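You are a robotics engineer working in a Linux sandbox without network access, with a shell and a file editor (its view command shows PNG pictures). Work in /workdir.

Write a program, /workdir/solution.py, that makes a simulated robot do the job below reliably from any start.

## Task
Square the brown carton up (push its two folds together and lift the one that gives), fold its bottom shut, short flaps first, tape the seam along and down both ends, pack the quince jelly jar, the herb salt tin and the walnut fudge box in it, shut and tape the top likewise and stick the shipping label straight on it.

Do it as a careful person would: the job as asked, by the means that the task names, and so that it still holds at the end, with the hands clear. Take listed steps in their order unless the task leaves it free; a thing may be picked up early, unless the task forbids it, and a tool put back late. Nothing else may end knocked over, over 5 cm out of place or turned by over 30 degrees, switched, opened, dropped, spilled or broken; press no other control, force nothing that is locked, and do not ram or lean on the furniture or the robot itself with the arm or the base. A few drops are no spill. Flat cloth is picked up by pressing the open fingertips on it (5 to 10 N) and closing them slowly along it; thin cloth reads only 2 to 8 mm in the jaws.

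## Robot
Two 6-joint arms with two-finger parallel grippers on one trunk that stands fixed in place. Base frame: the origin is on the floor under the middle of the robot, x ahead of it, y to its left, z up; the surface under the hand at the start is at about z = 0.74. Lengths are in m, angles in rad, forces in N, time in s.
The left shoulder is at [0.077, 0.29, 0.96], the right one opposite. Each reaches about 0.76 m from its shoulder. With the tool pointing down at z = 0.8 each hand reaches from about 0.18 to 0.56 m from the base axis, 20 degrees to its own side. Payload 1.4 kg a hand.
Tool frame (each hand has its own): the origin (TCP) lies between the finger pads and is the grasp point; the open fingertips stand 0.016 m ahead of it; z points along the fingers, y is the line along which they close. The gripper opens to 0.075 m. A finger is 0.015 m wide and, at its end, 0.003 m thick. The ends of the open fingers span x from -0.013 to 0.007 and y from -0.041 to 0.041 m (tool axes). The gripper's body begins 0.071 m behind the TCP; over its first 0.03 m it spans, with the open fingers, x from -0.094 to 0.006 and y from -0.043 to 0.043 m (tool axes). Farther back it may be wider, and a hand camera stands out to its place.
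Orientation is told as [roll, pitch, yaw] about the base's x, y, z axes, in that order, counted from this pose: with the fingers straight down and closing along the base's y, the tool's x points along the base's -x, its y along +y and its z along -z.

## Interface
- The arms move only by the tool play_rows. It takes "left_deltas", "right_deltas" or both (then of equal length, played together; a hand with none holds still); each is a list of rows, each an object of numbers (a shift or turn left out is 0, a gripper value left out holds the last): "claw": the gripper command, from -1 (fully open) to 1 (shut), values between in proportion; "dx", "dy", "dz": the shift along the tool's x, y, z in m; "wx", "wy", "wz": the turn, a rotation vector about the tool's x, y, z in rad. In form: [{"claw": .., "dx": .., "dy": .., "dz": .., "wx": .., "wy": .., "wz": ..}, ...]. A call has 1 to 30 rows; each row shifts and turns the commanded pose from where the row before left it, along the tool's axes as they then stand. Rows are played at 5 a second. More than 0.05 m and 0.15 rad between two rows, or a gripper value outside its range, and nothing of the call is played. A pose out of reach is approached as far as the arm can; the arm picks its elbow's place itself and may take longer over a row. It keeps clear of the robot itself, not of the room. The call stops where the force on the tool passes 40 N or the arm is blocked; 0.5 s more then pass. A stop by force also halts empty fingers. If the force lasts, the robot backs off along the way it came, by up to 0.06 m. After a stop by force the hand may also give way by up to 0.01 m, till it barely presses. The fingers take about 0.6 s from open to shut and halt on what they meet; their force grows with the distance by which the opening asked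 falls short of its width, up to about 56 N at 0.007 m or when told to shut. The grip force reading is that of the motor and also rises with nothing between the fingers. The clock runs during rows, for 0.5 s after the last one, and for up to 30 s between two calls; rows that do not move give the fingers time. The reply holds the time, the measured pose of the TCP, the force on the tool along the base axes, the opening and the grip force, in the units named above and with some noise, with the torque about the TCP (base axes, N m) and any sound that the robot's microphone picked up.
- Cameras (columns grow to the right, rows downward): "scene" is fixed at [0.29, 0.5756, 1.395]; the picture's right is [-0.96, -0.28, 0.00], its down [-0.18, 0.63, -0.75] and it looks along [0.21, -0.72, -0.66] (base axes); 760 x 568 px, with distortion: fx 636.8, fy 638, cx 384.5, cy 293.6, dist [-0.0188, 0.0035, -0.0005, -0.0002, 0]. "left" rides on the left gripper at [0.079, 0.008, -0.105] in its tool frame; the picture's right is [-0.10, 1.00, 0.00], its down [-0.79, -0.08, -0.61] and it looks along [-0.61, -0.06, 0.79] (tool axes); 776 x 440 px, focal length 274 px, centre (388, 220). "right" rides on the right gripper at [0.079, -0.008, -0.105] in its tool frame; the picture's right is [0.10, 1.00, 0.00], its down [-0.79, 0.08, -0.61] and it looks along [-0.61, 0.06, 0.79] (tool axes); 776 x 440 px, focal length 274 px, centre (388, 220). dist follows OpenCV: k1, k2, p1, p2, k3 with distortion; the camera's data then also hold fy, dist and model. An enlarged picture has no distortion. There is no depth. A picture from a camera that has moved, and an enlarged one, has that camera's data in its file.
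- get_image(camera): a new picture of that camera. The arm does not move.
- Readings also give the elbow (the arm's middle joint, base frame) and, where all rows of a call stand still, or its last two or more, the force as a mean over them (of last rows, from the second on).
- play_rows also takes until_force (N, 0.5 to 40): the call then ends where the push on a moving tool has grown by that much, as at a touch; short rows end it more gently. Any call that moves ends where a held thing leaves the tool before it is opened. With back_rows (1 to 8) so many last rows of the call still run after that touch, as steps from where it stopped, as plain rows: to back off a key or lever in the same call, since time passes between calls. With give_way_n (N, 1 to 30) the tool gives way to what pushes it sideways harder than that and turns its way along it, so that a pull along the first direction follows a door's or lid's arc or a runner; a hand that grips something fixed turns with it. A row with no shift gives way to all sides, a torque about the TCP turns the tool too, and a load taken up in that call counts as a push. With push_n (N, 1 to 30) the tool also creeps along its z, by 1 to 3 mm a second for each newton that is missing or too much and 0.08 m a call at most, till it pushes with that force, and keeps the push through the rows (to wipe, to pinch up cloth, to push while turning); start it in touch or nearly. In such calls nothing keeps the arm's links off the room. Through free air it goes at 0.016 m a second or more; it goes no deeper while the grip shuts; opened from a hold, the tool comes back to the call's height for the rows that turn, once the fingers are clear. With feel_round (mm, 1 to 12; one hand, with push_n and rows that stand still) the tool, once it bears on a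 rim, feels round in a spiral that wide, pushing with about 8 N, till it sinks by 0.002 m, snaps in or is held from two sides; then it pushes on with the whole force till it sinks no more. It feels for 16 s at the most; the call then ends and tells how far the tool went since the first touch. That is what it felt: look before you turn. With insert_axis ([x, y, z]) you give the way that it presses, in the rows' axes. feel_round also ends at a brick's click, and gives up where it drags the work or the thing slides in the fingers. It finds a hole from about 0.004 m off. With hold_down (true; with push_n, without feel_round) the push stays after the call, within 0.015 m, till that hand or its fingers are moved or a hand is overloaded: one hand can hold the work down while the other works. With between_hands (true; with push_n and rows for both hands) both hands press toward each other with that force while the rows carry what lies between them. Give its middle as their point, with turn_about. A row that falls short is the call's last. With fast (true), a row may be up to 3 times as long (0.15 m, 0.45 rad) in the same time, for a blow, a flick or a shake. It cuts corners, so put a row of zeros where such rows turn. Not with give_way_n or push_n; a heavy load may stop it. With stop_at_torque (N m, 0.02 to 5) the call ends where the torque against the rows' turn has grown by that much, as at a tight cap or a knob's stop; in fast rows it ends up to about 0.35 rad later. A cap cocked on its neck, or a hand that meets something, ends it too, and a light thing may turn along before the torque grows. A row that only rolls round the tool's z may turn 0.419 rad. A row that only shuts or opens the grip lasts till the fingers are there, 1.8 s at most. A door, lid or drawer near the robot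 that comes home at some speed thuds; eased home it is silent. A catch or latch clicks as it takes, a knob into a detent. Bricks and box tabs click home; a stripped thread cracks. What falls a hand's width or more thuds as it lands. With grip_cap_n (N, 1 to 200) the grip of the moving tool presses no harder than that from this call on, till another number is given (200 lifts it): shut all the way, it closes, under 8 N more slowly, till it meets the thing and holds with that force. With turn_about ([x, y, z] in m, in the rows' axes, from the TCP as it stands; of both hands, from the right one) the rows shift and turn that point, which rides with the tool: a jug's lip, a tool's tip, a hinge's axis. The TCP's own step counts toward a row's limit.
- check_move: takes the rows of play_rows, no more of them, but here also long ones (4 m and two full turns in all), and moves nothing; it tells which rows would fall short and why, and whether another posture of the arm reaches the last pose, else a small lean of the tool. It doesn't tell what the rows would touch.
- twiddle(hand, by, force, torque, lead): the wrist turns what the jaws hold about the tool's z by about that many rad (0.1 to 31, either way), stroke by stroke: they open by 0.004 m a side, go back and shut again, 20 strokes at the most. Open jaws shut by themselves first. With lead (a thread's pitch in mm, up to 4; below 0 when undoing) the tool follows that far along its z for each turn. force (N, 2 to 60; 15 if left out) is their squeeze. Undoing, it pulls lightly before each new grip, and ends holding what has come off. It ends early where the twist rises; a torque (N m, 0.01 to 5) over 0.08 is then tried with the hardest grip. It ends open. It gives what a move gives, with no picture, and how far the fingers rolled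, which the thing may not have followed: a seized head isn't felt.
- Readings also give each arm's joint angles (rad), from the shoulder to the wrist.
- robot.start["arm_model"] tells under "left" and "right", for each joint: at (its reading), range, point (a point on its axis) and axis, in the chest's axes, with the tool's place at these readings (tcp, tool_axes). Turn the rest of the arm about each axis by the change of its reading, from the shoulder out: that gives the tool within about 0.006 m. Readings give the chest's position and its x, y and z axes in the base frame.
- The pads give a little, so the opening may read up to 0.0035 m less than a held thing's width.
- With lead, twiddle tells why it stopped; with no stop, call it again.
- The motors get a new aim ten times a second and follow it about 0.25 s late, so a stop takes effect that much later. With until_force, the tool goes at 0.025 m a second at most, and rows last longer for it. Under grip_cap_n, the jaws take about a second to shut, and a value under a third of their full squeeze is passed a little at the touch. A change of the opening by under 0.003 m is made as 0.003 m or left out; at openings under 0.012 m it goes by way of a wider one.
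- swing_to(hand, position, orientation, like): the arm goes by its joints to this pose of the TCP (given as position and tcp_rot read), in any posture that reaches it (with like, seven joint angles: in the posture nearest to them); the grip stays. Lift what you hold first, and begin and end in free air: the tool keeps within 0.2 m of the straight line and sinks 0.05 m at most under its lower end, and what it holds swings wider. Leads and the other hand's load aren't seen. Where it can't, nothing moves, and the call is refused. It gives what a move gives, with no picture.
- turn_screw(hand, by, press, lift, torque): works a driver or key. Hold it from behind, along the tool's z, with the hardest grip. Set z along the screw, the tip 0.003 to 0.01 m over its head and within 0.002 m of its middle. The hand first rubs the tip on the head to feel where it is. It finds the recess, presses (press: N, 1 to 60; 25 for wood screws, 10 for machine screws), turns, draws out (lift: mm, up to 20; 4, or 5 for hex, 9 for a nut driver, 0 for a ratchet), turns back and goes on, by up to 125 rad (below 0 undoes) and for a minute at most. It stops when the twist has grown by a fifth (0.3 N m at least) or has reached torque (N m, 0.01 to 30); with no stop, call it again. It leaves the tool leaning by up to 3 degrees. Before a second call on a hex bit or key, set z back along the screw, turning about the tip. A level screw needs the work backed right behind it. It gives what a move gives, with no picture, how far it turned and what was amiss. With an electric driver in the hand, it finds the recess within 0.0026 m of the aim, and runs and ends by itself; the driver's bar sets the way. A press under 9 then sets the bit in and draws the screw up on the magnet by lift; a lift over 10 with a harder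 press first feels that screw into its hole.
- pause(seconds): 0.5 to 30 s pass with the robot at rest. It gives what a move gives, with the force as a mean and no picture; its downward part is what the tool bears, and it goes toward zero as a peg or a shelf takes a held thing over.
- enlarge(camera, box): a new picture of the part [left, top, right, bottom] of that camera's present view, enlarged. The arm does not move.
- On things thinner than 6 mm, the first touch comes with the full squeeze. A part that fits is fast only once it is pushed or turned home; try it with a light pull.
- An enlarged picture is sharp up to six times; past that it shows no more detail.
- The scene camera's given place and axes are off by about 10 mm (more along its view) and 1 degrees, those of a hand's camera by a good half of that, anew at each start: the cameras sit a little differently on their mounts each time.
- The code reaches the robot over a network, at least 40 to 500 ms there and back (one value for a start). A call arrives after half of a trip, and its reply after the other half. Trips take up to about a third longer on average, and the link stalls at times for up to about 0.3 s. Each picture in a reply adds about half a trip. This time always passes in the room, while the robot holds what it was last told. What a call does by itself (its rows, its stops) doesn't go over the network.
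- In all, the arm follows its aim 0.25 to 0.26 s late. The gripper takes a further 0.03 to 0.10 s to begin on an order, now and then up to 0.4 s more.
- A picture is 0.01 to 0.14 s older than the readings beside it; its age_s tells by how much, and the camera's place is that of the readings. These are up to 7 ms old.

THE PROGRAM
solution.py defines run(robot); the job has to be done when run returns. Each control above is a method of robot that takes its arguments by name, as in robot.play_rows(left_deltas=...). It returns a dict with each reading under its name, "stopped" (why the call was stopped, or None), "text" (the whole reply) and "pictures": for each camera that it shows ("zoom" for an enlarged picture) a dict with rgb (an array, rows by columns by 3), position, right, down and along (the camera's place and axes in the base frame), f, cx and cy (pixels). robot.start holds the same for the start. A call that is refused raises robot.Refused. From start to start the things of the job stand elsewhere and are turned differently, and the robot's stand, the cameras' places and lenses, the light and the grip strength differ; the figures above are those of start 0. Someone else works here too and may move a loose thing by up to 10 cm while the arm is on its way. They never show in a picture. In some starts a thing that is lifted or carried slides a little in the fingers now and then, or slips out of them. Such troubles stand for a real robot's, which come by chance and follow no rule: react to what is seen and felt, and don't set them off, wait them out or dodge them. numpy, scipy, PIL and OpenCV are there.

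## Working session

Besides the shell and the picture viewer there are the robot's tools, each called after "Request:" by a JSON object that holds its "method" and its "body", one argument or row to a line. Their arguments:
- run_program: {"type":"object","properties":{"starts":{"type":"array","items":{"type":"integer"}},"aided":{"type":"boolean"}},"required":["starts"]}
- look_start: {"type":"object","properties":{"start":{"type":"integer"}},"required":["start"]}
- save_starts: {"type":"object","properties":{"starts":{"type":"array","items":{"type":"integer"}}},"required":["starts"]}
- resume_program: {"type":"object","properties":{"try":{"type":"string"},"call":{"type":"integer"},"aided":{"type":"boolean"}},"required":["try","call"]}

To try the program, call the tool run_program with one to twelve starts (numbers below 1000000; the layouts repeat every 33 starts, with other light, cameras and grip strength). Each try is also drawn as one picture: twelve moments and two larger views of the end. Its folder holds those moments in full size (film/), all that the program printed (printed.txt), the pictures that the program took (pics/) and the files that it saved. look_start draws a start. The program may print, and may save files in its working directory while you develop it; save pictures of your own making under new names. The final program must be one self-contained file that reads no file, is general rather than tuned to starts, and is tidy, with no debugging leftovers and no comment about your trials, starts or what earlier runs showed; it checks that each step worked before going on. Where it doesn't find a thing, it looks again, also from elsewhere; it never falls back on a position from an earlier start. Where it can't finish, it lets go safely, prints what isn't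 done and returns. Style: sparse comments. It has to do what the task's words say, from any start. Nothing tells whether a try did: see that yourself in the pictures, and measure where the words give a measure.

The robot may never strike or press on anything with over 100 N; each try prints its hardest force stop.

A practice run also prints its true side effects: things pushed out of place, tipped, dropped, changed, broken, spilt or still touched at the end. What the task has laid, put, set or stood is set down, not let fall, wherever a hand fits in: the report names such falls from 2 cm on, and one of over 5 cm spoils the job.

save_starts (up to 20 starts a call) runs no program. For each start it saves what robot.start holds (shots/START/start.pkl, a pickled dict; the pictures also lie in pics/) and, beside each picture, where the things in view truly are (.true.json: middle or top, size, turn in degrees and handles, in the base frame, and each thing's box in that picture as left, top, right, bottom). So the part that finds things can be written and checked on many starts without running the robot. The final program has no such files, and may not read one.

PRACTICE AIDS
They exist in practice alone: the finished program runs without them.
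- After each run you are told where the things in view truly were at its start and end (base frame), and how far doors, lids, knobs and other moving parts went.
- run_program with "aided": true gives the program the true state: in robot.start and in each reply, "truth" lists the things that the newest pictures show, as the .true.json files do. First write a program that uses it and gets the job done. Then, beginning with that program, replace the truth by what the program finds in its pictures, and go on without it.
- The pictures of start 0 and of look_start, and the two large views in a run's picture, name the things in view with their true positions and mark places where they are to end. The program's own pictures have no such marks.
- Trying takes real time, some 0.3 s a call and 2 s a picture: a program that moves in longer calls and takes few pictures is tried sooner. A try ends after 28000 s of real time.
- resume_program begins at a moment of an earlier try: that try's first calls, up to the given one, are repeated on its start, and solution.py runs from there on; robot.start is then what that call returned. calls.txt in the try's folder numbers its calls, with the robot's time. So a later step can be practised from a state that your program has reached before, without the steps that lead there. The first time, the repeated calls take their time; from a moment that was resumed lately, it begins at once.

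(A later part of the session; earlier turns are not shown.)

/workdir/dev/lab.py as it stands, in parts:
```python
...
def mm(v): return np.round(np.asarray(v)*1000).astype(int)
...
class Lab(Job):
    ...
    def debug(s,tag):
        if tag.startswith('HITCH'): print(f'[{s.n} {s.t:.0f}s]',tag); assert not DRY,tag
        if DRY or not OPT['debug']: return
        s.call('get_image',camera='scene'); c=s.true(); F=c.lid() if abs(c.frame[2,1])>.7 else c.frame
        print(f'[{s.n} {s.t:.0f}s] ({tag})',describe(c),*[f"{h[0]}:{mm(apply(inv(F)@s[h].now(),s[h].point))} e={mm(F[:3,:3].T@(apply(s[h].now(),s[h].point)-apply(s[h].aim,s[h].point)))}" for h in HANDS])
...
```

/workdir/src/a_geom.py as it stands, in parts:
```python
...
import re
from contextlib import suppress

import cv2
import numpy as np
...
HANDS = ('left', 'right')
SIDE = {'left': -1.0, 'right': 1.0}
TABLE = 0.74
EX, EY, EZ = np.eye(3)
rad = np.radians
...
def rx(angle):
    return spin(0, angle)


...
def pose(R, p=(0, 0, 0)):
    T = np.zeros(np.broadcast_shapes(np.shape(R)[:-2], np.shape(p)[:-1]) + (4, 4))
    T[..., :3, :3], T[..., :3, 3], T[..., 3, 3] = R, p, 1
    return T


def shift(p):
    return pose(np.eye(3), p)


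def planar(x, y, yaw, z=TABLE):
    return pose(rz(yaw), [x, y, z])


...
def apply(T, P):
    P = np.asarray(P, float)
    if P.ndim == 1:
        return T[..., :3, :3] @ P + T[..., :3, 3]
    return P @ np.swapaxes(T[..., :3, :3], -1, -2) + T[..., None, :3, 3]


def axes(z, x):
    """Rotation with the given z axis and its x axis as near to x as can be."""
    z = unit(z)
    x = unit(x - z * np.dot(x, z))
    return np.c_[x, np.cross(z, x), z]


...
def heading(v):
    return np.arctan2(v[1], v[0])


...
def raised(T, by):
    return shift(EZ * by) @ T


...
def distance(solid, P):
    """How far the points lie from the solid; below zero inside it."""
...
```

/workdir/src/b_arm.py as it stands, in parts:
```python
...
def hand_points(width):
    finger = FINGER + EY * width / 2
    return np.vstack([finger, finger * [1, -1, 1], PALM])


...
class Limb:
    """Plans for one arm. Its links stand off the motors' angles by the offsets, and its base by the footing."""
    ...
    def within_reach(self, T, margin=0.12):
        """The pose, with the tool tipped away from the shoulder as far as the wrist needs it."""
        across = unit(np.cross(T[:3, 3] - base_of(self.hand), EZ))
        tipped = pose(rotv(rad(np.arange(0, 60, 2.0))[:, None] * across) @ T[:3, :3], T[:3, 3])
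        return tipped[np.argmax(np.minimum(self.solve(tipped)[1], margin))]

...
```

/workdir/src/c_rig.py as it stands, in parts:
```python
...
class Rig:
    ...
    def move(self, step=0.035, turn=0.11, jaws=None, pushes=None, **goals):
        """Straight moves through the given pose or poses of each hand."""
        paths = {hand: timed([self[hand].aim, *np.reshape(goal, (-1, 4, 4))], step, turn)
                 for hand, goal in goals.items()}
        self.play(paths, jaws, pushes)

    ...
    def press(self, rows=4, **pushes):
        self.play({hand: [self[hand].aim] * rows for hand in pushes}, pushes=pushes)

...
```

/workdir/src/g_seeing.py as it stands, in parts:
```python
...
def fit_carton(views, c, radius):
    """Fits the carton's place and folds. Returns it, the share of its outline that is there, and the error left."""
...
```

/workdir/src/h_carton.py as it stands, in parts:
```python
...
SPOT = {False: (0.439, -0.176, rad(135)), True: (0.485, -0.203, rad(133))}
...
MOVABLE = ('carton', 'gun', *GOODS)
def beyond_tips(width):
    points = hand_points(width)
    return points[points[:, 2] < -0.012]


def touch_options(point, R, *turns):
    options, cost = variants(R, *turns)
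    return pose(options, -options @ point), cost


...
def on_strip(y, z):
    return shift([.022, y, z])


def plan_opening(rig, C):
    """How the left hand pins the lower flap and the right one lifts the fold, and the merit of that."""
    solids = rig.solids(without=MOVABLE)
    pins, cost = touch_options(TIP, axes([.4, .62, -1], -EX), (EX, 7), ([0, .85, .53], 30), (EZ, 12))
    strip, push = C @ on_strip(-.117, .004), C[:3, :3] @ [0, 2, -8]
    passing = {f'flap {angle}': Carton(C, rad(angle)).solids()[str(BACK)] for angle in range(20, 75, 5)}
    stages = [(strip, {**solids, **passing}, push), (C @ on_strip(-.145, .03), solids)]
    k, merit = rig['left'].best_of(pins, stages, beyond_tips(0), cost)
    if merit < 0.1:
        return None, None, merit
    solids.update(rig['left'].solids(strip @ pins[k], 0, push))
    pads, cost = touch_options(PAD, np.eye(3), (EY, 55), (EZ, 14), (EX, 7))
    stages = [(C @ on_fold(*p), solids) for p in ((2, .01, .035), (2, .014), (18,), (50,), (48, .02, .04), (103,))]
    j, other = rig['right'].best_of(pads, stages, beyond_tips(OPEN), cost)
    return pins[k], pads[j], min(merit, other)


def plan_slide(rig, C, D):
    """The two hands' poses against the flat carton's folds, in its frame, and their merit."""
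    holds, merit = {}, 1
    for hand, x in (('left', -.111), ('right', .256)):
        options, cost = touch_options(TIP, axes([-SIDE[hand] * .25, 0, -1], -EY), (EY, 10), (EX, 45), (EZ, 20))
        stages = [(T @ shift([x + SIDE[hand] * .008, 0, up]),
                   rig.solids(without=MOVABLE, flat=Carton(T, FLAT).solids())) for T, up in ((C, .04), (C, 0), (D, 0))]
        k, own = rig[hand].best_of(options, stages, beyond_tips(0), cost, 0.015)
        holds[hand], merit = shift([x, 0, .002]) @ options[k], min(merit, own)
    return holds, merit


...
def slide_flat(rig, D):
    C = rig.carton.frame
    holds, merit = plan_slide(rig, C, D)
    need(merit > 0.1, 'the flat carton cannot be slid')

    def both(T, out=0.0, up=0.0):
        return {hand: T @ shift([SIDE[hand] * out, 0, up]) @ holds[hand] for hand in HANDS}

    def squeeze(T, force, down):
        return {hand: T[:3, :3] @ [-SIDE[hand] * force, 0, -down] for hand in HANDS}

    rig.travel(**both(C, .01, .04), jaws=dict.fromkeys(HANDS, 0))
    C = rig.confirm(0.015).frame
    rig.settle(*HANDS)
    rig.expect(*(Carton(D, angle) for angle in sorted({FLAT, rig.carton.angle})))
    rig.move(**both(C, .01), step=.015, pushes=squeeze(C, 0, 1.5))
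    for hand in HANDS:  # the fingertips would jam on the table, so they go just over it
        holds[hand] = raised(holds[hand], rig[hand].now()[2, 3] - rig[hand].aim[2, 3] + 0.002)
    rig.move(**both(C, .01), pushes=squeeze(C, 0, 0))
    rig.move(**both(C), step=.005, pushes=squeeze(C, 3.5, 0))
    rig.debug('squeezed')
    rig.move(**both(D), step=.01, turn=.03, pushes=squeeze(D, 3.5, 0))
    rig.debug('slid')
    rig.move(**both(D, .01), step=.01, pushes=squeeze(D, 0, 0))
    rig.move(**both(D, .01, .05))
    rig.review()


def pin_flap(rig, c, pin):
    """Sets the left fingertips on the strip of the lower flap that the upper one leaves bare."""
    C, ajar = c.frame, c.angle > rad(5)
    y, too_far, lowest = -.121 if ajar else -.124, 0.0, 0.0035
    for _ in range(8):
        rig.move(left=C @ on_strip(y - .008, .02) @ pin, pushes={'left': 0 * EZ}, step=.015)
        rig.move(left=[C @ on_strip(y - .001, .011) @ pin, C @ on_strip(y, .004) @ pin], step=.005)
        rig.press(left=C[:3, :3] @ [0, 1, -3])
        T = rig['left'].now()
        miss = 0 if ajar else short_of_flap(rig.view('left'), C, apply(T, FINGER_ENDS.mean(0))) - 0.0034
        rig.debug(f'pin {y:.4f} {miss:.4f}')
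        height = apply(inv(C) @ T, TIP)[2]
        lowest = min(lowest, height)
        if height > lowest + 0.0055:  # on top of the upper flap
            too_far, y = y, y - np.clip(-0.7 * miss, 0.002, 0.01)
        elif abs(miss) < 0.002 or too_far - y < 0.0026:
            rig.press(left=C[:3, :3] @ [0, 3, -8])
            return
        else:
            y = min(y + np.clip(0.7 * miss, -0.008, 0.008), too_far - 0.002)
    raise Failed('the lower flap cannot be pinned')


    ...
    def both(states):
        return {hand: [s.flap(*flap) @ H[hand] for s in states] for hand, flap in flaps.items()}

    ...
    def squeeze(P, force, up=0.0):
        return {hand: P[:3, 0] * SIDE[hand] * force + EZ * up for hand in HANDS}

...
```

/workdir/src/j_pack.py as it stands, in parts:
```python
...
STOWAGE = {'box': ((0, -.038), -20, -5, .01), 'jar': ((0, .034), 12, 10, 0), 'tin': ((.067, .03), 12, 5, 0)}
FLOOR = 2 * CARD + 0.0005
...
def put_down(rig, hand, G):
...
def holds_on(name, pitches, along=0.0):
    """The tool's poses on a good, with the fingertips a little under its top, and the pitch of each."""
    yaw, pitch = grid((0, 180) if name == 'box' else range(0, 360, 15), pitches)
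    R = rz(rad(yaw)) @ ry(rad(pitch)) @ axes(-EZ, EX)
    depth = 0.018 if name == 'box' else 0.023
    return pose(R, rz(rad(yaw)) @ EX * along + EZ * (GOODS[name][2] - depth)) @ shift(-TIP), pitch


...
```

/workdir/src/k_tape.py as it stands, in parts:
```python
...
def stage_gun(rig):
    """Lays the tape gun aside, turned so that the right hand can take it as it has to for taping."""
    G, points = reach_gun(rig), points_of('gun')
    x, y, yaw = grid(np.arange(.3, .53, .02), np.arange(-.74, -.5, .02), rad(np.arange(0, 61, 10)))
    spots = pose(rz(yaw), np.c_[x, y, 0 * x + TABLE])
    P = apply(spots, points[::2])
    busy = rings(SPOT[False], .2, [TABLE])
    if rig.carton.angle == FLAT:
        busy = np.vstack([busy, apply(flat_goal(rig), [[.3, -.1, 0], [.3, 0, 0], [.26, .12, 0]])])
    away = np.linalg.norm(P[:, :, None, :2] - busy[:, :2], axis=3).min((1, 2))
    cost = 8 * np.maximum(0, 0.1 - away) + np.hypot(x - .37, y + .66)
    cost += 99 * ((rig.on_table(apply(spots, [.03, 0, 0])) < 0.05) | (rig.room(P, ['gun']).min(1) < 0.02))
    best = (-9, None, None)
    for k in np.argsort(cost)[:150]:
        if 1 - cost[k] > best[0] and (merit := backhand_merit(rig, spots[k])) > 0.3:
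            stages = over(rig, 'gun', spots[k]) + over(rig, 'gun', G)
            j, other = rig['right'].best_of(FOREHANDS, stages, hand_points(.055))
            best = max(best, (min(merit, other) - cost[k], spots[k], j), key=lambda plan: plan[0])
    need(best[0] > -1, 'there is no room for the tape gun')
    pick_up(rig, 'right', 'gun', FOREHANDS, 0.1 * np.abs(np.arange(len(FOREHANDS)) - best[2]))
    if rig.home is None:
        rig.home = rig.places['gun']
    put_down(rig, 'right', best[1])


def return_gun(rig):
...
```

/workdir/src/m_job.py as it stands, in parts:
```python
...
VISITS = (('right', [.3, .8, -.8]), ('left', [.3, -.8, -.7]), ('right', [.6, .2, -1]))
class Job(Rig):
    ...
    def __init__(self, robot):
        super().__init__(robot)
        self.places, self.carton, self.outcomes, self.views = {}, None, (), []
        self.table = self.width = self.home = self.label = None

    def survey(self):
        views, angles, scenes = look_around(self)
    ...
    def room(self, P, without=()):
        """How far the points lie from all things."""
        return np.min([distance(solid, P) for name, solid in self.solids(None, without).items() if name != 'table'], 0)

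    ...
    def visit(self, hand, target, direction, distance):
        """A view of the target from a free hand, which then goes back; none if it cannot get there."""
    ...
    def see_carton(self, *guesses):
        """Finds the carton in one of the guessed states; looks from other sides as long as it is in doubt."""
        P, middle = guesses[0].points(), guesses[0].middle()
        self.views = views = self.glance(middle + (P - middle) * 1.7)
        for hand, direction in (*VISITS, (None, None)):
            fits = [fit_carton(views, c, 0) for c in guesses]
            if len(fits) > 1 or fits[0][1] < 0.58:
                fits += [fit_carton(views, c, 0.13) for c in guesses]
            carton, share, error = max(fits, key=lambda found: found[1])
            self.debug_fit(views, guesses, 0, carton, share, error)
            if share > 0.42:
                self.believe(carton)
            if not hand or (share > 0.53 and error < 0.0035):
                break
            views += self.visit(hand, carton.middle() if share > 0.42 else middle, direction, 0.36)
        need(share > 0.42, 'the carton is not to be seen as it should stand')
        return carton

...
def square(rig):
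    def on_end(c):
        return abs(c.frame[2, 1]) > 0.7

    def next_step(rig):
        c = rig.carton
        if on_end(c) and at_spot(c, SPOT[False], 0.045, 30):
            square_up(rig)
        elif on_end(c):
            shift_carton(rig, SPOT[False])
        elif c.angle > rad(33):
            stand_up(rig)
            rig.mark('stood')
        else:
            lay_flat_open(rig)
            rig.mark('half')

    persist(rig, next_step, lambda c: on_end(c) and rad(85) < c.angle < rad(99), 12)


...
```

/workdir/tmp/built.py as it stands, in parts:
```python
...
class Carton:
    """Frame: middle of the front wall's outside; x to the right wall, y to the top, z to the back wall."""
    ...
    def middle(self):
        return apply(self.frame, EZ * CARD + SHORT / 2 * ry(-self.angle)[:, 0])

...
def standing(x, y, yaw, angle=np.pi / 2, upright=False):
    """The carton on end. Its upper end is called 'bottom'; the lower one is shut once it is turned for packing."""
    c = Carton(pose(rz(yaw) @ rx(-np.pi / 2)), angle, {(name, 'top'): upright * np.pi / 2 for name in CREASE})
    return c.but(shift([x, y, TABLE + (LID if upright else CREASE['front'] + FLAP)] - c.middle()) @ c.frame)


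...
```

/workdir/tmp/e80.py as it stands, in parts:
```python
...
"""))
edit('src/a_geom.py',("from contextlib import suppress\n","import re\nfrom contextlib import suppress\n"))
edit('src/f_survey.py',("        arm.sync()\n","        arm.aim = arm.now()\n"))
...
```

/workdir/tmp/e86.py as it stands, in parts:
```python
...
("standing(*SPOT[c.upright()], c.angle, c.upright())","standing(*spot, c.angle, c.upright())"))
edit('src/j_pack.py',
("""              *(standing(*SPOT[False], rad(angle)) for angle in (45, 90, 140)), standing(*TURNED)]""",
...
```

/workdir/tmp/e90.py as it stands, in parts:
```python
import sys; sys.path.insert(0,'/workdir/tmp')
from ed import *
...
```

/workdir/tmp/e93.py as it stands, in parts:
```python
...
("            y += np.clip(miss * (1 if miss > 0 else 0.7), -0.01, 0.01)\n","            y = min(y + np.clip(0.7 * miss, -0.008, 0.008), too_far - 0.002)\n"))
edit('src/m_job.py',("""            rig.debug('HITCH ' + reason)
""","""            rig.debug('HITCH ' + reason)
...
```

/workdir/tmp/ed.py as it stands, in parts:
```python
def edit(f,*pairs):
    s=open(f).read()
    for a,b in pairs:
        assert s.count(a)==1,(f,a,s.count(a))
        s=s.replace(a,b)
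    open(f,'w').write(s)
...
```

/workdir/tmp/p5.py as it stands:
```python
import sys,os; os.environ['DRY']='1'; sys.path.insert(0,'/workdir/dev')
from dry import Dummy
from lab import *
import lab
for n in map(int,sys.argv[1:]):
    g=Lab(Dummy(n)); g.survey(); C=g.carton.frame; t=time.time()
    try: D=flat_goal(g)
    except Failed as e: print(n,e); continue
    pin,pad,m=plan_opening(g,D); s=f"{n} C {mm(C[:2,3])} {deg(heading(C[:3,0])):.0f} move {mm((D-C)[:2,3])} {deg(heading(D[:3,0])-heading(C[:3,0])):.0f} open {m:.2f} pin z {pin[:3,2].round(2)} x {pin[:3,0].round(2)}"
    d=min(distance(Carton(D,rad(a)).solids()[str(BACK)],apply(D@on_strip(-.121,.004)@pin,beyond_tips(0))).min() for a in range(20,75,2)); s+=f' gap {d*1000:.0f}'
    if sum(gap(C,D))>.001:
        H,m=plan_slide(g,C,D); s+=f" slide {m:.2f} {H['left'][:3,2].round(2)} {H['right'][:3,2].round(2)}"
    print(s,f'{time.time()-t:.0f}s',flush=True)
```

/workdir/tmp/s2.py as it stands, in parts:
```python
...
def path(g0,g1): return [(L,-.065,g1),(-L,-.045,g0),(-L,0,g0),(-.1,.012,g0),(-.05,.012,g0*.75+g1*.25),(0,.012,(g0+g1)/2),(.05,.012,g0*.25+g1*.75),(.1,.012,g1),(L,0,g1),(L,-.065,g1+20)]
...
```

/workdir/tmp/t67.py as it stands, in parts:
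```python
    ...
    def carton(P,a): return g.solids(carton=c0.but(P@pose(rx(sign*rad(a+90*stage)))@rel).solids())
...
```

```bash
cd /workdir; grep -n "MOVABLE" src/*.py | cut -c1-140; sed -n '/MARK s1/,/MARK half/p' runs/089_start108/log.txt | cut -c1-170 | tail -9; cat src/k_tape.py | sed -n '1,17p;83,200p'
```

```text
src/h_carton.py:8:MOVABLE = ('carton', 'gun', *GOODS)
src/h_carton.py:35:    solids = rig.solids(without=MOVABLE)
src/h_carton.py:56:                   rig.solids(without=MOVABLE, flat=Carton(T, FLAT).solids())) for T, up in ((C, .04), (C, 0), (D, 0))]
src/h_carton.py:75:                         rig.room(apply(D, rim), MOVABLE).min() < 0.02):
src/h_carton.py:227:    around, best = rig.solids(without=MOVABLE), (-9, None, None, None)
src/h_carton.py:233:        merit = min(merit, rig.room(np.vstack([s.points() for s in way]), MOVABLE).min() / 0.025)
[65 139s] (pin -0.1240 0.0016) [ 488 -176  746] yaw=-73 up=0.00 wall=2.0  l:[  22 -125    5] e=[ 1 -2  1] r:[256 -71  38] e=[-1 -1 -2]
[70 146s] (touch) [ 488 -176  746] yaw=-73 up=-0.00 wall=2.0  l:[  24 -126    6] e=[ 3 -3  2] r:[253 -72  10] e=[5 0 5]
[72 148s] (18 0.0033 0.0072) [ 489 -169  764] yaw=-73 up=0.00 wall=16.1  l:[  24 -127    6] e=[ 0 -1  2] r:[248 -71  44] e=[7 5 1]
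[74 150s] (36 0.0101 0.0056) [ 493 -147  782] yaw=-69 up=-0.00 wall=31.8  l:[  25 -128    6] e=[-2  6  2] r:[227 -97  75] e=[ 4 -1 -4]
[76 153s] (eased) [ 497 -156  757] yaw=-69 up=-0.00 wall=10.4  l:[  25 -128    6] e=[-2  6  2] r:[ 279 -100   56] e=[0 1 1]
[79 157s] (unpinned) [ 497 -156  757] yaw=-69 up=0.00 wall=10.4  l:[  25 -165   41] e=[1 0 2] r:[ 280 -100   57] e=[0 1 2]
[83 163s] open_up [ 497 -156  757] yaw=-69 up=0.00 wall=10.4  | err=[ 0.3  1.  -1.3] rot=[-0.  -0.   0.5] wall-0.7  slr:0.64/1.7 
MARK half call 83
MARK s10 call 654
# ---------------------------------------------------------------- taping

# The roller's way: mm along the seam, mm over the lid, the handle's rise in degrees, N along, N up, and rows.
FAR_HALF = np.array([
    (-150, -48, 82, 0, 0, 0), (-135, -48, 84, 0, 0, 3), (-120.5, -48, 84, 1.5, 0, 4), (-120.5, -48, 84, 5.5, .5, 5),
    (-120.5, -35, 84, 5.5, .8, 3), (-120.5, -22, 84, 5.5, .8, 3), (-120.5, -8, 84, 5.5, .8, 3),
    (-120.5, -8, 84, 1.5, .5, 3), (-118.5, 6, 84, 1.5, .3, 2), (-110, 9, 83, 1.5, -.5, 2), (-110, 8.4, 82, 2.7, -5, 3),
    (-110, 9, 82, 1, -.5, 3), (-97, 13, 80, 1, 0, 3), (-97, 12, 80, .5, -6, 3), (-70, 12, 74, .5, -6, 4)])
NEAR_HALF = np.array([
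    FAR_HALF[-1], (0, 12, 56, .5, -6, 7), (50, 12, 48, .5, -6, 5), (98, 12, 43, .5, -6, 5), (100, 12, 42, .5, -2, 2),
    (110, 8.4, 42, 0, -1.5, 2), (110, 8.4, 42, -1.8, -5, 3), (111, 9, 41, 0, -1, 3), (121.5, 3, 39, 0, -.3, 2),
    (120.5, -9, 36, -1, -.3, 2), (120.5, -9, 36, -5.5, -.5, 4), (120.5, -22, 31, -5.5, -.8, 3),
    (120.5, -33, 30, -5.5, -.8, 3), (120.5, -43, 30, -5.5, -.8, 3)])
CUTS = np.array([NEAR_HALF[-1], *((120.5, -46, rise, -4.5, -.3, 3) for rise in range(38, 69, 6))])
BACKHAND = pose(ry(-rad(20)) @ axes(-EZ, EX), [-.045, -.017, .008]) @ shift(-TIP)
FOREHANDS = pose(ry(-rad(np.arange(10, 36, 6.0))) @ axes(-EZ, -EX), [-.06, -.017, .012]) @ shift(-TIP)

def gun_sweep(rig, lid, H, legs, margin=0.0):
    """The right arm and the gun as solids at each leg, as they stand and, with a margin, as they are told to."""
    arm, sweep, (width, _, _, weight, centre) = rig['right'], [], GRIPS['gun']
    for *place, along, up, _ in legs:
        G = lid @ gun_at(*place)
        q = arm.angles(G @ H)
        asked = leaning('right', q - arm.offsets, lid[:3, :3] @ [along, 0, up], apply(inv(H), ROLLER))
        asked = leaning('right', asked, EZ * weight, apply(inv(H), centre))
        sweep.append({**arm_solids('right', q, width, arm.footing), **solids_of('gun', G),
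                      **told(grown(arm_solids('right', asked, width), margin))})
    return sweep


def roll_on(rig, lid, H, legs):
    """Goes from the first leg to the last, and lets the arm catch up after each."""
    for start, (*place, along, up, rows) in zip(legs, legs[1:]):
        path = [lid @ gun_at(*point) @ H for point in np.linspace(start[:3], place, int(rows) + 1)[1:]]
        rig.play({'right': path}, pushes={'right': lid[:3, :3] @ [along, 0, up]})
        rig.debug_roller(lid, H, place, along, up)


def cut_tape(rig, lid, H):
    """Tips the gun till the blade is heard to cut, and draws it off the wall."""
    for legs in zip(CUTS, CUTS[1:]):
        roll_on(rig, lid, H, legs)
        if rig.sounds[-1:] == ['snap'] and legs[1][2] > 45:
            break
    along, up, rise = legs[1][:3]
    roll_on(rig, lid, H, [legs[1], (along, up, rise, 0, 0, 3), (along + 25, up, rise, 0, 0, 4)])


def hold_aside(rig, lid, H):
    """The left hand leaves the seam and holds the carton by the far edge of its lid."""
    arm, P = rig['left'], lid @ shift([.06, -.06, 0])
    sweep = gun_sweep(rig, lid, H, NEAR_HALF[:1])
    sweep += gun_sweep(rig, lid, H, [*NEAR_HALF[[2, 5, 8, 11, 13]], CUTS[5]], 0.025)
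    hold = arm.choose('hold the carton', [(P, {**rig.solids(), **solids}, -EZ * 15) for solids in sweep],
                      lambda R: 0.4 * np.arccos(-R[:, 2, 2]))
    rig.press(left=0 * EZ)
    rig.move(left=raised(arm.aim, 0.025))
    arm.point = TIP
    rig.travel(left=raised(P @ hold, 0.025), jaws={'left': 0})
    rig.move(left=P @ hold, step=0.01, pushes={'left': -EZ * 3})
    rig.press(left=-EZ * 15)


def tape_cover(views, F, lengths):
    """How much of a stretch along the frame's x is seen to be redder than the card beside it; nan if out of sight."""
    along, across = np.meshgrid(lengths, (-.055, .055, -.008, .008))
    P, rises = apply(F, np.stack([along, across, 0 * along], -1)), []
    for view in views:
        if unit(view.eye - F[:3, 3]) @ F[:3, 2] > 0.3:
            red = view.read(view.tinted((1, 0, 0), 1), P)
            rises.append(red[2:] - np.fmin(*red[:2]))
    rises = np.ma.median(np.ma.masked_invalid(np.reshape(rises, (-1, 2, len(lengths)))), 0) if rises else None
    return np.nan if rises is None or rises.count() < 0.7 * rises.size else (rises > 0.12).mean()


def taped(rig):
    """Whether tape is seen all along the seam and down both ends."""
    lid = rig.see_carton(rig.carton).lid()
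    views = rig.glance(rig.carton.points())
    for hand, way, lengths in (('right', 0, np.arange(-.1, .101, .01)), ('right', -1, np.arange(-.005, .0151, .004)),
                               ('left', 1, np.arange(-.015, .0051, .004))):
        F = lid @ pose(ry(way * np.pi / 2), [way * (LONG / 2 + CARD), 0, -.025 * abs(way)])
        for aside in (0, .5, -.5):
            if np.isnan(tape_cover(views, F, lengths)):
                views += rig.visit(hand, F[:3, 3], aside * F[:3, 1] - F[:3, 2] - 0.7 * EZ, 0.26)
        rig.debug_tape(views, F, lengths)
        if tape_cover(views, F, lengths) < 0.8:
            return False
    return True


def tape(rig):
    """Shuts the long flaps and runs one strip up the far wall, along the seam and down the near wall."""
    if backhand_merit(rig, rig.places['gun']) < 0.15:
        stage_gun(rig)
    lid = rig.carton.lid()
    lid = hold_shut(rig, gun_sweep(rig, lid, BACKHAND, FAR_HALF[[1, 6, 9, -1]])).lid()
    H = pick_up(rig, 'right', 'gun', BACKHAND[None])
    rig['right'].point = apply(inv(H), ROLLER)
    rig.travel(right=lid @ gun_at(*FAR_HALF[0, :3]) @ H)
    rig.settle('right')
    rig.press(left=-EZ * 17)
    rig.mark('ready%d' % rig.carton.upright())
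    lay_strip(rig, lid, H)


def lay_strip(rig, lid, H):
    rig.sounds.clear()
    roll_on(rig, lid, H, FAR_HALF)
    hold_aside(rig, lid, H)
    roll_on(rig, lid, H, NEAR_HALF[:-1])
    whole = 'snap' not in rig.sounds
    roll_on(rig, lid, H, NEAR_HALF[-2:])
    cut_tape(rig, lid, H)
    rig.debug('cut')
    rig.press(left=0 * EZ)
    rig.move(left=raised(rig['left'].aim, 0.03))
    rig.debug('lifted')
    rig.travel(left=REST['left'])
    rig.debug('left gone')
    put_down(rig, 'right', rig.places['gun'])
    need(taped(rig) and whole, 'the tape does not run all the way')
```

```bash
cd /workdir; cat src/g_seeing.py | sed -n '1,148p'
```

```text
# ---------------------------------------------------------------- seeing the things

# Weights on a view's colours under which each kind of surface stands out from the table by about 1.
CARDBOARD, LIT_CARDBOARD = (1, 4.4, .6), (0, 1.5, 1.2)
PURPLE, GOLD, GREEN, RED, LIGHT = (0, -1.5, 0), (-.5, 1.5, 1), (-2.5, .3, 0), (1, -1, 0), (0, -.5, 1)
FLAT = rad(2)


def plate(T, lo, hi, z):
    return box(T, [*lo, z - 1e-4], [*hi, z])


def disc(T, radius, z):
    return cylinder(T, radius, z - 1e-4, z)


def flat_carton(x):
    panels = Carton(planar(*x), FLAT).panels()
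    return [([plate(T, lo[:2], hi[:2], lo[2]) for name, T, lo, hi in panels if np.ravel(name)[0] in ('left', 'back')],
             LIT_CARDBOARD)]


def appearance(name):
    """The model of a loose thing, by its x, y and yaw."""
    def model(x):
        T = planar(*x)
        if name == 'box':
            return [(list(solids_of(name, T).values()), PURPLE)]
        if name == 'jar':
            return [([disc(T, .0235, .073)], GOLD)]
        if name == 'tin':
            return [([disc(T, .0265, .059)], (0, 0, 1.3)), ([cylinder(T, .0255, 0, .04)], GREEN)]
        if name == 'gun':
            handle = box(T, [-.149, -.027, .014], [-.026, -.007, .044])
            return [([handle, disc(T @ shift([.037, .008, 0]), .0365, .053)], RED)]
        return [([plate(T, -LABEL / 2, LABEL / 2, LABEL_HEIGHT)], LIGHT)]
    return model


SYMMETRY = {'box': np.pi, 'jar': 0, 'tin': 0, 'gun': 2 * np.pi, 'label': np.pi}


def find(views, name, middle, radius):
    """Looks for a thing all over a disc. Returns its x, y and yaw, and the share of its outline that is there."""
    model, step = appearance(name), 0.008
    yaws = np.arange(0, SYMMETRY[name] + 1e-6, rad(8 if name == 'gun' else 15))
    x = scan(views, model, [(*middle, yaw) for yaw in yaws], radius, step)[0]
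    return fit(views, model, x, (.02, .02, .2 if SYMMETRY[name] else 1e-6))[:2]


def find_flat(views):
    """The flat carton's x, y and yaw; the slots between its flaps tell which way round it lies."""
    def sheet(x):
        return [([plate(planar(*x), [-.177, -.125], [.177, .125], .01)], CARDBOARD)]

    def slot_darkness(x):
        P = np.stack(np.meshgrid(np.arange(.02, .06, .002), np.arange(.065, .11, .005), [.011]), -1)[:, :, 0]
        light = np.array([view.read(view.colour[..., 2], apply(planar(*x), P * [1, end, 1])).mean(0)
                          for view in views for end in ENDS.values()])
        return np.nansum(np.median(light, 1) - light.min(1))

    x, score = scan(views[::2], sheet, [(.45, -.17, yaw) for yaw in rad(np.arange(0, 180, 8))], 0.3, 0.016)
    need(score > 0.3, 'the flat carton is not to be seen')
    x = fit(views, sheet, x, (.03, .03, .2), (.02, .012))[0]
    ways = [np.r_[x[:2] - rz(yaw)[:2, 0] * SHORT / 2, yaw] for yaw in (x[2], x[2] - np.pi)]
    return fit(views, flat_carton, max(ways, key=slot_darkness), (.03, .03, .2))[0]


def fit_carton(views, c, radius):
    """Fits the carton's place and folds. Returns it, the share of its outline that is there, and the error left."""
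    middle, flat = c.middle(), c.angle == FLAT
    loose = [(name, end) for name in CREASE for end in ENDS if not flat and c.flaps.get((name, end)) != np.pi / 2]
    stiff = flat or len(loose) < 8
    spread = [.02, .02, .15, 1e-4 if flat else .02 if stiff else .15]
    spread += [.2 if end == 'bottom' else .06 for _, end in loose]

    def shaped(x):
        return c.but(planar(*x[:3], 0) @ shift(-middle * [1, 1, 0]) @ c.frame, c.angle + x[3] * (not flat),
                     {key: c.flaps.get(key, 0) + bend for key, bend in zip(loose, x[4:])})

    def model(x):
        s = shaped(x)
        if flat:
            return flat_carton([*s.frame[:2, 3], heading(s.frame[:3, 0])])
        return [(list(s.solids().values()), CARDBOARD)]

    x = np.r_[middle[:2], np.zeros(len(spread) - 2)]
    if radius:
        for turns, reach, step in ((np.arange(-40, 41, 8), radius, .015), (np.arange(-8, 9, 4), .04, .008)):
            x = scan(views, model, [x + turn * np.eye(len(x))[2] for turn in rad(turns)], reach, step)[0]
    x, share, errors = fit(views, model, x, spread, (.02, .012, .008, .005, .004))
    return shaped(x), share, np.linalg.norm(errors[:4] * [1, 1, .1, .07])


def short_of_flap(view, C, tip):
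    """How far the flat carton's upper flap begins beyond a fingertip, along the carton's y."""
    eye, tip = apply(inv(C), [view.eye, tip])
    level = eye + (tip - eye) * (eye[2] - 0.0095) / (eye[2] - tip[2])
    offsets = np.arange(-160, 141) / 4000
    P = apply(C, level + np.stack(np.meshgrid(np.arange(-.04, -.009, .002), offsets, [0]), -1)[:, :, 0])
    light, tan = (np.ma.masked_invalid(view.read(view.tinted(tint), P)).mean(1).filled(np.nan)
                  for tint in ((0, 0, 1), (0, 3, .5)))
    line = np.minimum(np.roll(light, 8), np.roll(light, -8)) - light
    score = line + np.roll(line, 30) + np.roll(tan, 18) - np.roll(tan, 42)
    return offsets[45 + np.nan_to_num(score[45:-10], nan=-9).argmax()]


def plan_view(views, things):
    """Cells on the table's plane, and how much lighter than the table each mostly looks (nan at known things)."""
    cells = np.stack(np.meshgrid(np.arange(10, 90) / 100, np.arange(-100, 55) / 100, [TABLE]), -1)[:, :, 0]
    known = [solid for solids in things.values() for solid in solids.values()]
    away = np.min([distance(solid, cells + EZ * z) for solid in known for z in (.005, .03)], 0)
    beside = np.min([distance(solid, cells) for solid in things['carton'].values()], 0) < 0.06
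    layers = []
    for camera in {view.camera for view in views}:
        light = np.array([np.where(pierces(known, view.eye, cells.reshape(-1, 3) - view.eye).reshape(away.shape),
                                   np.nan, view.read(view.tinted((0, 1, 1), 1.5), cells, 0))
                          for view in views if view.camera == camera])
        layers += list(light - np.nanmedian(light[:, beside & (away > 0.02)]))
    return cells, np.where(away > 0.025, np.ma.median(np.ma.masked_invalid(layers), 0).filled(np.nan), np.nan)


def map_table(views, things, middle):
    """A frame on the table's right front corner (x to the back), its width, and boxes round unknown things on it."""
    cells, light = plan_view(views, things)
    along, deep = np.meshgrid(np.arange(-100, 101) / 100, np.arange(-35, 36) / 100)

    def turned(yaw):
        P = apply(planar(*middle, yaw), np.stack([deep, along, 0 * deep], -1))
        return map_coordinates(light, (P - cells[0, 0])[..., 1::-1].transpose(2, 0, 1) * 100, order=1, cval=np.nan)

    def edge(F):
        step = np.nansum(np.clip(F[:-2] - F[2:], -0.25, 0.25), 1)
        return step.max(), step.argmax() + 1

    yaw = max(rad(np.arange(-60, 60, 1.0)), key=lambda yaw: edge(turned(yaw)[:30, 50:150])[0])
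    F = turned(yaw)
    front = edge(F[:30, 50:150])[1]
    right, left = (1 - edge(side[:70])[1] / 100 for side in (F[front:].T, F[front:].T[::-1]))
    table, others = planar(*middle, yaw) @ shift([deep[front, 0], -right, 0]), {}
    P = apply(inv(table), cells)
    on = (P[..., 0] > 0.03) & (P[..., 1] > 0.03) & (P[..., 1] < right + left - 0.03) & (cells[..., 0] > 0.2)
    odd = cv2.morphologyEx(np.uint8(on & ((light > 0.6) | (light < -0.45))), cv2.MORPH_OPEN, np.ones((5, 5)))
    count, patches = cv2.connectedComponents(odd)
    for k in range(1, count):
        lo, hi = P[patches == k].min(0), P[patches == k].max(0)
        others[k] = box(table, lo, hi + EZ * min((hi - lo).max() / 2, 0.2))
    return table, right + left, others
```

```bash
cd /workdir; cat > tmp/e91.py <<'EOF'
import sys; sys.path.insert(0,'/workdir/tmp')
from ed import *
edit('src/h_carton.py',
("MOVABLE = ('carton', 'gun', *GOODS)\n",""),
("""def plan_opening(rig, C):
    \"\"\"How the left hand pins the lower flap and the right one lifts the fold, and the merit of that.\"\"\"
    solids = rig.solids(without=MOVABLE)
    pins, cost = touch_options(TIP, axes([.4, .62, -1], -EX), (EX, 7), ([0, .85, .53], 30), (EZ, 12))
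    strip, push = C @ on_strip(-.117, .004), C[:3, :3] @ [0, 2, -8]
    passing = {f'flap {angle}': Carton(C, rad(angle)).solids()[str(BACK)] for angle in range(20, 75, 5)}
    stages = [(strip, {**solids, **passing}, push), (C @ on_strip(-.145, .03), solids)]
""","""@cache
def pin_options():
    \"\"\"Ways to pin the lower flap with which the upper one swings past the hand, and their costs.\"\"\"
    pins, cost = touch_options(TIP, axes([.4, .7, -1], -EX), (EX, 4), ([0, .85, .53], 30), (EZ, 12))
    P = apply(on_strip(-.123, .004) @ pins, beyond_tips(0))
    flaps = [Carton(np.eye(4), rad(angle)).solids()[str(BACK)] for angle in range(20, 75, 2)]
    free = np.min([distance(flap, P) for flap in flaps], (0, 2)) > 0.0035
    return pins[free], cost[free]


def plan_opening(rig, C):
    \"\"\"How the left hand pins the lower flap and the right one lifts the fold, and the merit of that.\"\"\"
    solids, (pins, cost) = rig.solids(without=rig.movable), pin_options()
    strip, push = C @ on_strip(-.117, .004), C[:3, :3] @ [0, 2, -8]
    stages = [(strip, solids, push), (C @ on_strip(-.145, .03), solids)]
"""),
("""        stages = [(T @ shift([x + SIDE[hand] * .008, 0, up]),
                   rig.solids(without=MOVABLE, flat=Carton(T, FLAT).solids())) for T, up in ((C, .04), (C, 0), (D, 0))]
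""","""        stages = [(T @ shift([x + SIDE[hand] * .008, 0, up]), rig.solids(None, rig.movable, flat=Carton(T, FLAT).solids()))
                  for T, up in ((C, .04), (C, 0), (D, 0))]
"""),
("rig.room(apply(D, rim), MOVABLE)","rig.room(apply(D, rim), rig.movable)"),
("around, best = rig.solids(without=MOVABLE)","around, best = rig.solids(without=rig.movable)"),
("for s in way]), MOVABLE).min()","for s in way]), rig.movable).min()"),
("""    for hand in HANDS:  # the fingertips would jam on the table, so they go just over it
        holds[hand] = raised(holds[hand], rig[hand].now()[2, 3] - rig[hand].aim[2, 3] + 0.002)
    rig.move(**both(C, .01), pushes=squeeze(C, 0, 0))
    rig.move(**both(C), step=.005, pushes=squeeze(C, 3.5, 0))
    rig.debug('squeezed')
    rig.move(**both(D), step=.01, turn=.03, pushes=squeeze(D, 3.5, 0))
""","""    for hand in HANDS:
        holds[hand] = raised(holds[hand], rig[hand].now()[2, 3] - rig[hand].aim[2, 3])
    rig.move(**both(C), step=.005, pushes=squeeze(C, 3.5, 1.5))
    rig.press(**squeeze(C, 3.5, 0))  # pressed down, the fingertips would jam on the table
    rig.debug('squeezed')
    rig.move(**both(D, 0, .001), step=.01, turn=.03, pushes=squeeze(D, 3.5, 0))
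"""),
("-.121 if ajar else -.124, 0.0, 0.0035","-.121 if ajar else -.127, 0.0, 0.0035"),
("""        elif abs(miss) < 0.002 or too_far - y < 0.0026:
            rig.press(left=C[:3, :3] @ [0, 3, -8])
            return
        else:
            y = min(y + np.clip(0.7 * miss, -0.008, 0.008), too_far - 0.002)
""","""        elif abs(miss) < 0.002 or (miss < 0.0042 and too_far - y < 0.0026):
            rig.press(left=C[:3, :3] @ [0, 3, -8])
            return
        else:
            y = min(y + np.clip(0.7 * miss, -0.008, 0.008), too_far - 0.002 if miss < 0.0042 else 0)
"""))
edit('src/a_geom.py',("from contextlib import suppress\n","from contextlib import suppress\nfrom functools import cache\n"))
edit('src/k_tape.py',("    put_down(rig, 'right', best[1])\n","    put_down(rig, 'right', best[1])\n    rig.movable.discard('gun')\n"))
edit('src/m_job.py',
("        self.table = self.width = self.home = self.label = None\n","        self.table = self.width = self.home = self.label = None\n        self.movable = {'carton', 'gun', *GOODS}\n"),
("""        for hand, direction in (*VISITS, (None, None)):
            fits = [fit_carton(views, c, 0) for c in guesses]
""","""        visits = iter(VISITS)
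        while True:
            fits = [fit_carton(views, c, 0) for c in guesses]
"""),
("""            if not hand or (share > 0.53 and error < 0.0035):
                break
            views += self.visit(hand, carton.middle() if share > 0.42 else middle, direction, 0.36)
""","""            if share > 0.53 and error < 0.0035:
                break
            target = carton.middle() if share > 0.42 else middle
            more = next(filter(None, (self.visit(hand, target, direction, 0.36) for hand, direction in visits)), None)
            if not more:
                break
            views += more
"""),
("rad(85) < c.angle < rad(99), 12)","rad(85) < c.angle < rad(99), 16)"))
edit('src/j_pack.py',
("""    depth = 0.018 if name == 'box' else 0.023
""","""    depth, along = (0.018, along) if name == 'box' else (0.023, 0.007)
"""))
EOF
python tmp/e91.py; cat > tmp/p6.py <<'EOF'
import sys,os; os.environ['DRY']='1'; sys.path.insert(0,'/workdir/dev')
from lab import *
c=standing(*SPOT[True],upright=True); lid=c.lid(); floor=planar(*lid[:2,3],heading(lid[:3,0]),TABLE+FLOOR)
print(len(pin_options()[0]),pin_options()[0][np.argmin(pin_options()[1]),:3,2])
for name,((x,y),lean,pitch,along) in STOWAGE.items():
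  for back in (0,-.007):
    H=shift(EX*back)@holds_on(name,[pitch],along)[0][0]; edge=-np.sign(y)*GOODS[name][1]/2*EY; out=[]
    for up,part in ((.198,0),(.15,0),(.1,.3),(.06,.75),(.015,1),(-.002,1)):
        T=floor@shift(np.array([x,y*part,up])+edge)@pose(rx(rad(lean)*part))@shift(-edge)@H; T=Limb('right').within_reach(T)
        P=hand_points(GOODS[name][1]+.01*(up<0)); d={k:distance(v,apply(T,P)) for k,v in c.solids().items()}; k=min(d,key=lambda k:d[k].min()); out.append(f"{d[k].min()*1000:.0f} {k[:12]} {mm(P[d[k].argmin()])}")
    print(name,back,*out[2:],sep=' | ')
EOF
python tmp/p6.py; (python tmp/p5.py $(seq 0 2 32) > tmp/o1.txt 2>&1 &) ; python tmp/p5.py $(seq 1 2 32) > tmp/o2.txt 2>&1; sleep 10; sort -n tmp/o1.txt tmp/o2.txt
```

```text
112 [ 0.311  0.545 -0.778]
box | 0 | 14 ('left', 'bo [-93 -50 -52] | 8 ('left', 'bo [-95 -42 -86] | 8 ('left', 'bo [-95 -42 -86] | 8 ('left', 'bo [-95 -42 -86]
box | -0.007 | 8 ('left', 'bo [-93 -50 -52] | 1 ('left', 'bo [-95 -42 -86] | 1 ('left', 'bo [-95  -8 -86] | 1 ('left', 'bo [-95  -8 -86]
jar | 0 | 33 ('back', 'bo [  7 -35  -8] | 17 ('back', 'bo [  7 -49 -43] | 7 ('right', 'b [  77   19 -110] | 3 ('right', 'b [  77  -19 -110]
jar | -0.007 | 33 ('back', 'bo [  7 -35  -8] | 17 ('back', 'bo [  7 -49 -43] | 8 ('right', 'b [  99   19 -110] | 8 ('right', 'b [  99   19 -110]
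tin | 0 | 24 ('right', 'b [  7  26 -16] | 16 ('back', 'bo [  7 -51 -52] | 15 ('back', 'bo [  7 -51 -52] | 4 ('right', 'b [  20    0 -122]
tin | -0.007 | 29 ('back', 'bo [  7 -40 -25] | 16 ('back', 'bo [  7 -51 -52] | 15 ('back', 'bo [  7 -51 -52] | 3 ('right', 'b [  35    0 -122]
0 C [514 -99] -78 move [0 0] 0 open 0.94 pin z [ 0.31  0.54 -0.78] x [-0.95  0.18 -0.26] gap 6 0s
1 C [445 -71] -110 move [0 0] 0 open 1.00 pin z [ 0.41  0.52 -0.75] x [-0.91  0.23 -0.34] gap 8 0s
2 C [ 441 -183] -95 move [0 0] 0 open 1.00 pin z [ 0.63  0.35 -0.69] x [-0.77  0.39 -0.5 ] gap 4 0s
3 C [ 445 -167] -90 move [0 0] 0 open 0.99 pin z [ 0.63  0.35 -0.69] x [-0.77  0.39 -0.5 ] gap 4 0s
4 C [ 491 -227] -78 move [-13   1] -10 open 1.00 pin z [ 0.46  0.48 -0.75] x [-0.88  0.32 -0.34] gap 7 slide 0.99 [ 0.08  0.72 -0.69] [-0.19  0.45 -0.87] 1s
5 C [ 521 -193] -63 move [23  7] -20 open 1.00 pin z [ 0.5   0.5  -0.71] x [-0.86  0.28 -0.42] gap 8 slide 0.79 [ 0.33  0.41 -0.85] [-0.01  0.64 -0.77] 5s
6 C [522 -22] -118 move [0 0] 0 open 1.00 pin z [ 0.31  0.54 -0.78] x [-0.95  0.18 -0.26] gap 6 0s
7 C [ 436 -164] -112 move [0 0] 0 open 1.00 pin z [ 0.5   0.5  -0.71] x [-0.86  0.28 -0.42] gap 8 0s
8 C [474   5] -108 move [0 0] 0 open 1.00 pin z [ 0.31  0.54 -0.78] x [-0.95  0.18 -0.26] gap 6 0s
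9 C [ 469 -104] -73 move [0 0] 0 open 1.00 pin z [ 0.31  0.54 -0.78] x [-0.95  0.18 -0.26] gap 6 0s
10 C [ 390 -141] -98 move [37 -3] -10 open 1.00 pin z [ 0.63  0.35 -0.69] x [-0.77  0.39 -0.5 ] gap 4 slide 1.00 [ 0.24  0.22 -0.95] [-0.24  0.   -0.97] 1s
11 C [ 408 -154] -63 move [36 35] -10 open 1.00 pin z [ 0.36  0.51 -0.78] x [-0.93  0.12 -0.35] gap 2 slide 1.00 [ 0.24  0.11 -0.96] [-0.16  0.22 -0.96] 2s
12 C [ 474 -157] -88 move [0 0] 0 open 1.00 pin z [ 0.31  0.54 -0.78] x [-0.95  0.18 -0.26] gap 6 0s
13 C [ 440 -147] -117 move [0 0] 0 open 1.00 pin z [ 0.31  0.54 -0.78] x [-0.95  0.18 -0.26] gap 6 0s
14 C [438 -75] -79 move [0 0] 0 open 0.99 pin z [ 0.66  0.28 -0.69] x [-0.73  0.47 -0.5 ] gap 3 0s
15 C [ 488 -129] -116 move [0 0] 0 open 1.00 pin z [ 0.31  0.54 -0.78] x [-0.95  0.18 -0.26] gap 6 0s
16 C [ 504 -198] -99 move [0 0] 0 open 1.00 pin z [ 0.31  0.54 -0.78] x [-0.95  0.18 -0.26] gap 6 0s
17 C [ 475 -179] -75 move [ 0 30] 0 open 0.97 pin z [ 0.41  0.52 -0.75] x [-0.91  0.23 -0.34] gap 8 slide 1.00 [ 0.22  0.24 -0.95] [-0.2   0.35 -0.92] 1s
18 C [ 413 -213] -83 move [25 30] 0 open 0.99 pin z [ 0.66  0.28 -0.69] x [-0.73  0.47 -0.5 ] gap 3 slide 0.97 [ 0.16  0.43 -0.89] [-0.24  0.   -0.97] 1s
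19 C [467 -61] -87 move [0 0] 0 open 1.00 pin z [ 0.31  0.54 -0.78] x [-0.95  0.18 -0.26] gap 6 0s
20 C [427 -97] -85 move [0 0] 0 open 0.44 pin z [ 0.66  0.28 -0.69] x [-0.73  0.47 -0.5 ] gap 3 0s
21 C [419 -21] -63 move [0 0] 0 open 0.77 pin z [ 0.12  0.56 -0.82] x [-0.97  0.22  0.01] gap 4 0s
22 C [ 478 -128] -61 move [11  5] -10 open 1.00 pin z [ 0.41  0.52 -0.75] x [-0.91  0.23 -0.34] gap 8 slide 1.00 [ 0.24  0.   -0.97] [-0.16  0.53 -0.84] 2s
23 C [ 543 -111] -108 move [0 0] 0 open 1.00 pin z [ 0.31  0.54 -0.78] x [-0.95  0.18 -0.26] gap 6 0s
24 the flat carton lies out of reach
25 C [446 -51] -60 move [-25   0] 0 open 0.77 pin z [ 0.27  0.53 -0.8 ] x [-0.96  0.23 -0.17] gap 5 slide 1.00 [ 0.24  0.   -0.97] [-0.12  0.34 -0.93] 1s
26 C [454 -63] -114 move [0 0] 0 open 1.00 pin z [ 0.31  0.54 -0.78] x [-0.95  0.18 -0.26] gap 6 0s
27 C [496 -17] -90 move [0 0] 0 open 1.00 pin z [ 0.31  0.54 -0.78] x [-0.95  0.18 -0.26] gap 6 0s
28 C [ 502 -115] -70 move [12  3] -10 open 0.97 pin z [ 0.31  0.54 -0.78] x [-0.95  0.18 -0.26] gap 6 slide 0.99 [ 0.08  0.72 -0.69] [-0.19  0.45 -0.87] 1s
29 C [ 485 -181] -96 move [0 0] 0 open 1.00 pin z [ 0.31  0.54 -0.78] x [-0.95  0.18 -0.26] gap 6 0s
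30 C [ 446 -157] -74 move [ 0 30] 0 open 1.00 pin z [ 0.36  0.51 -0.78] x [-0.93  0.12 -0.35] gap 2 slide 1.00 [ 0.24  0.   -0.97] [-0.24  0.22 -0.95] 1s
31 C [ 505 -193] -108 move [0 0] 0 open 1.00 pin z [ 0.31  0.54 -0.78] x [-0.95  0.18 -0.26] gap 6 0s
32 C [ 522 -169] -85 move [0 0] 0 open 1.00 pin z [ 0.41  0.52 -0.75] x [-0.91  0.23 -0.34] gap 8 0s
```

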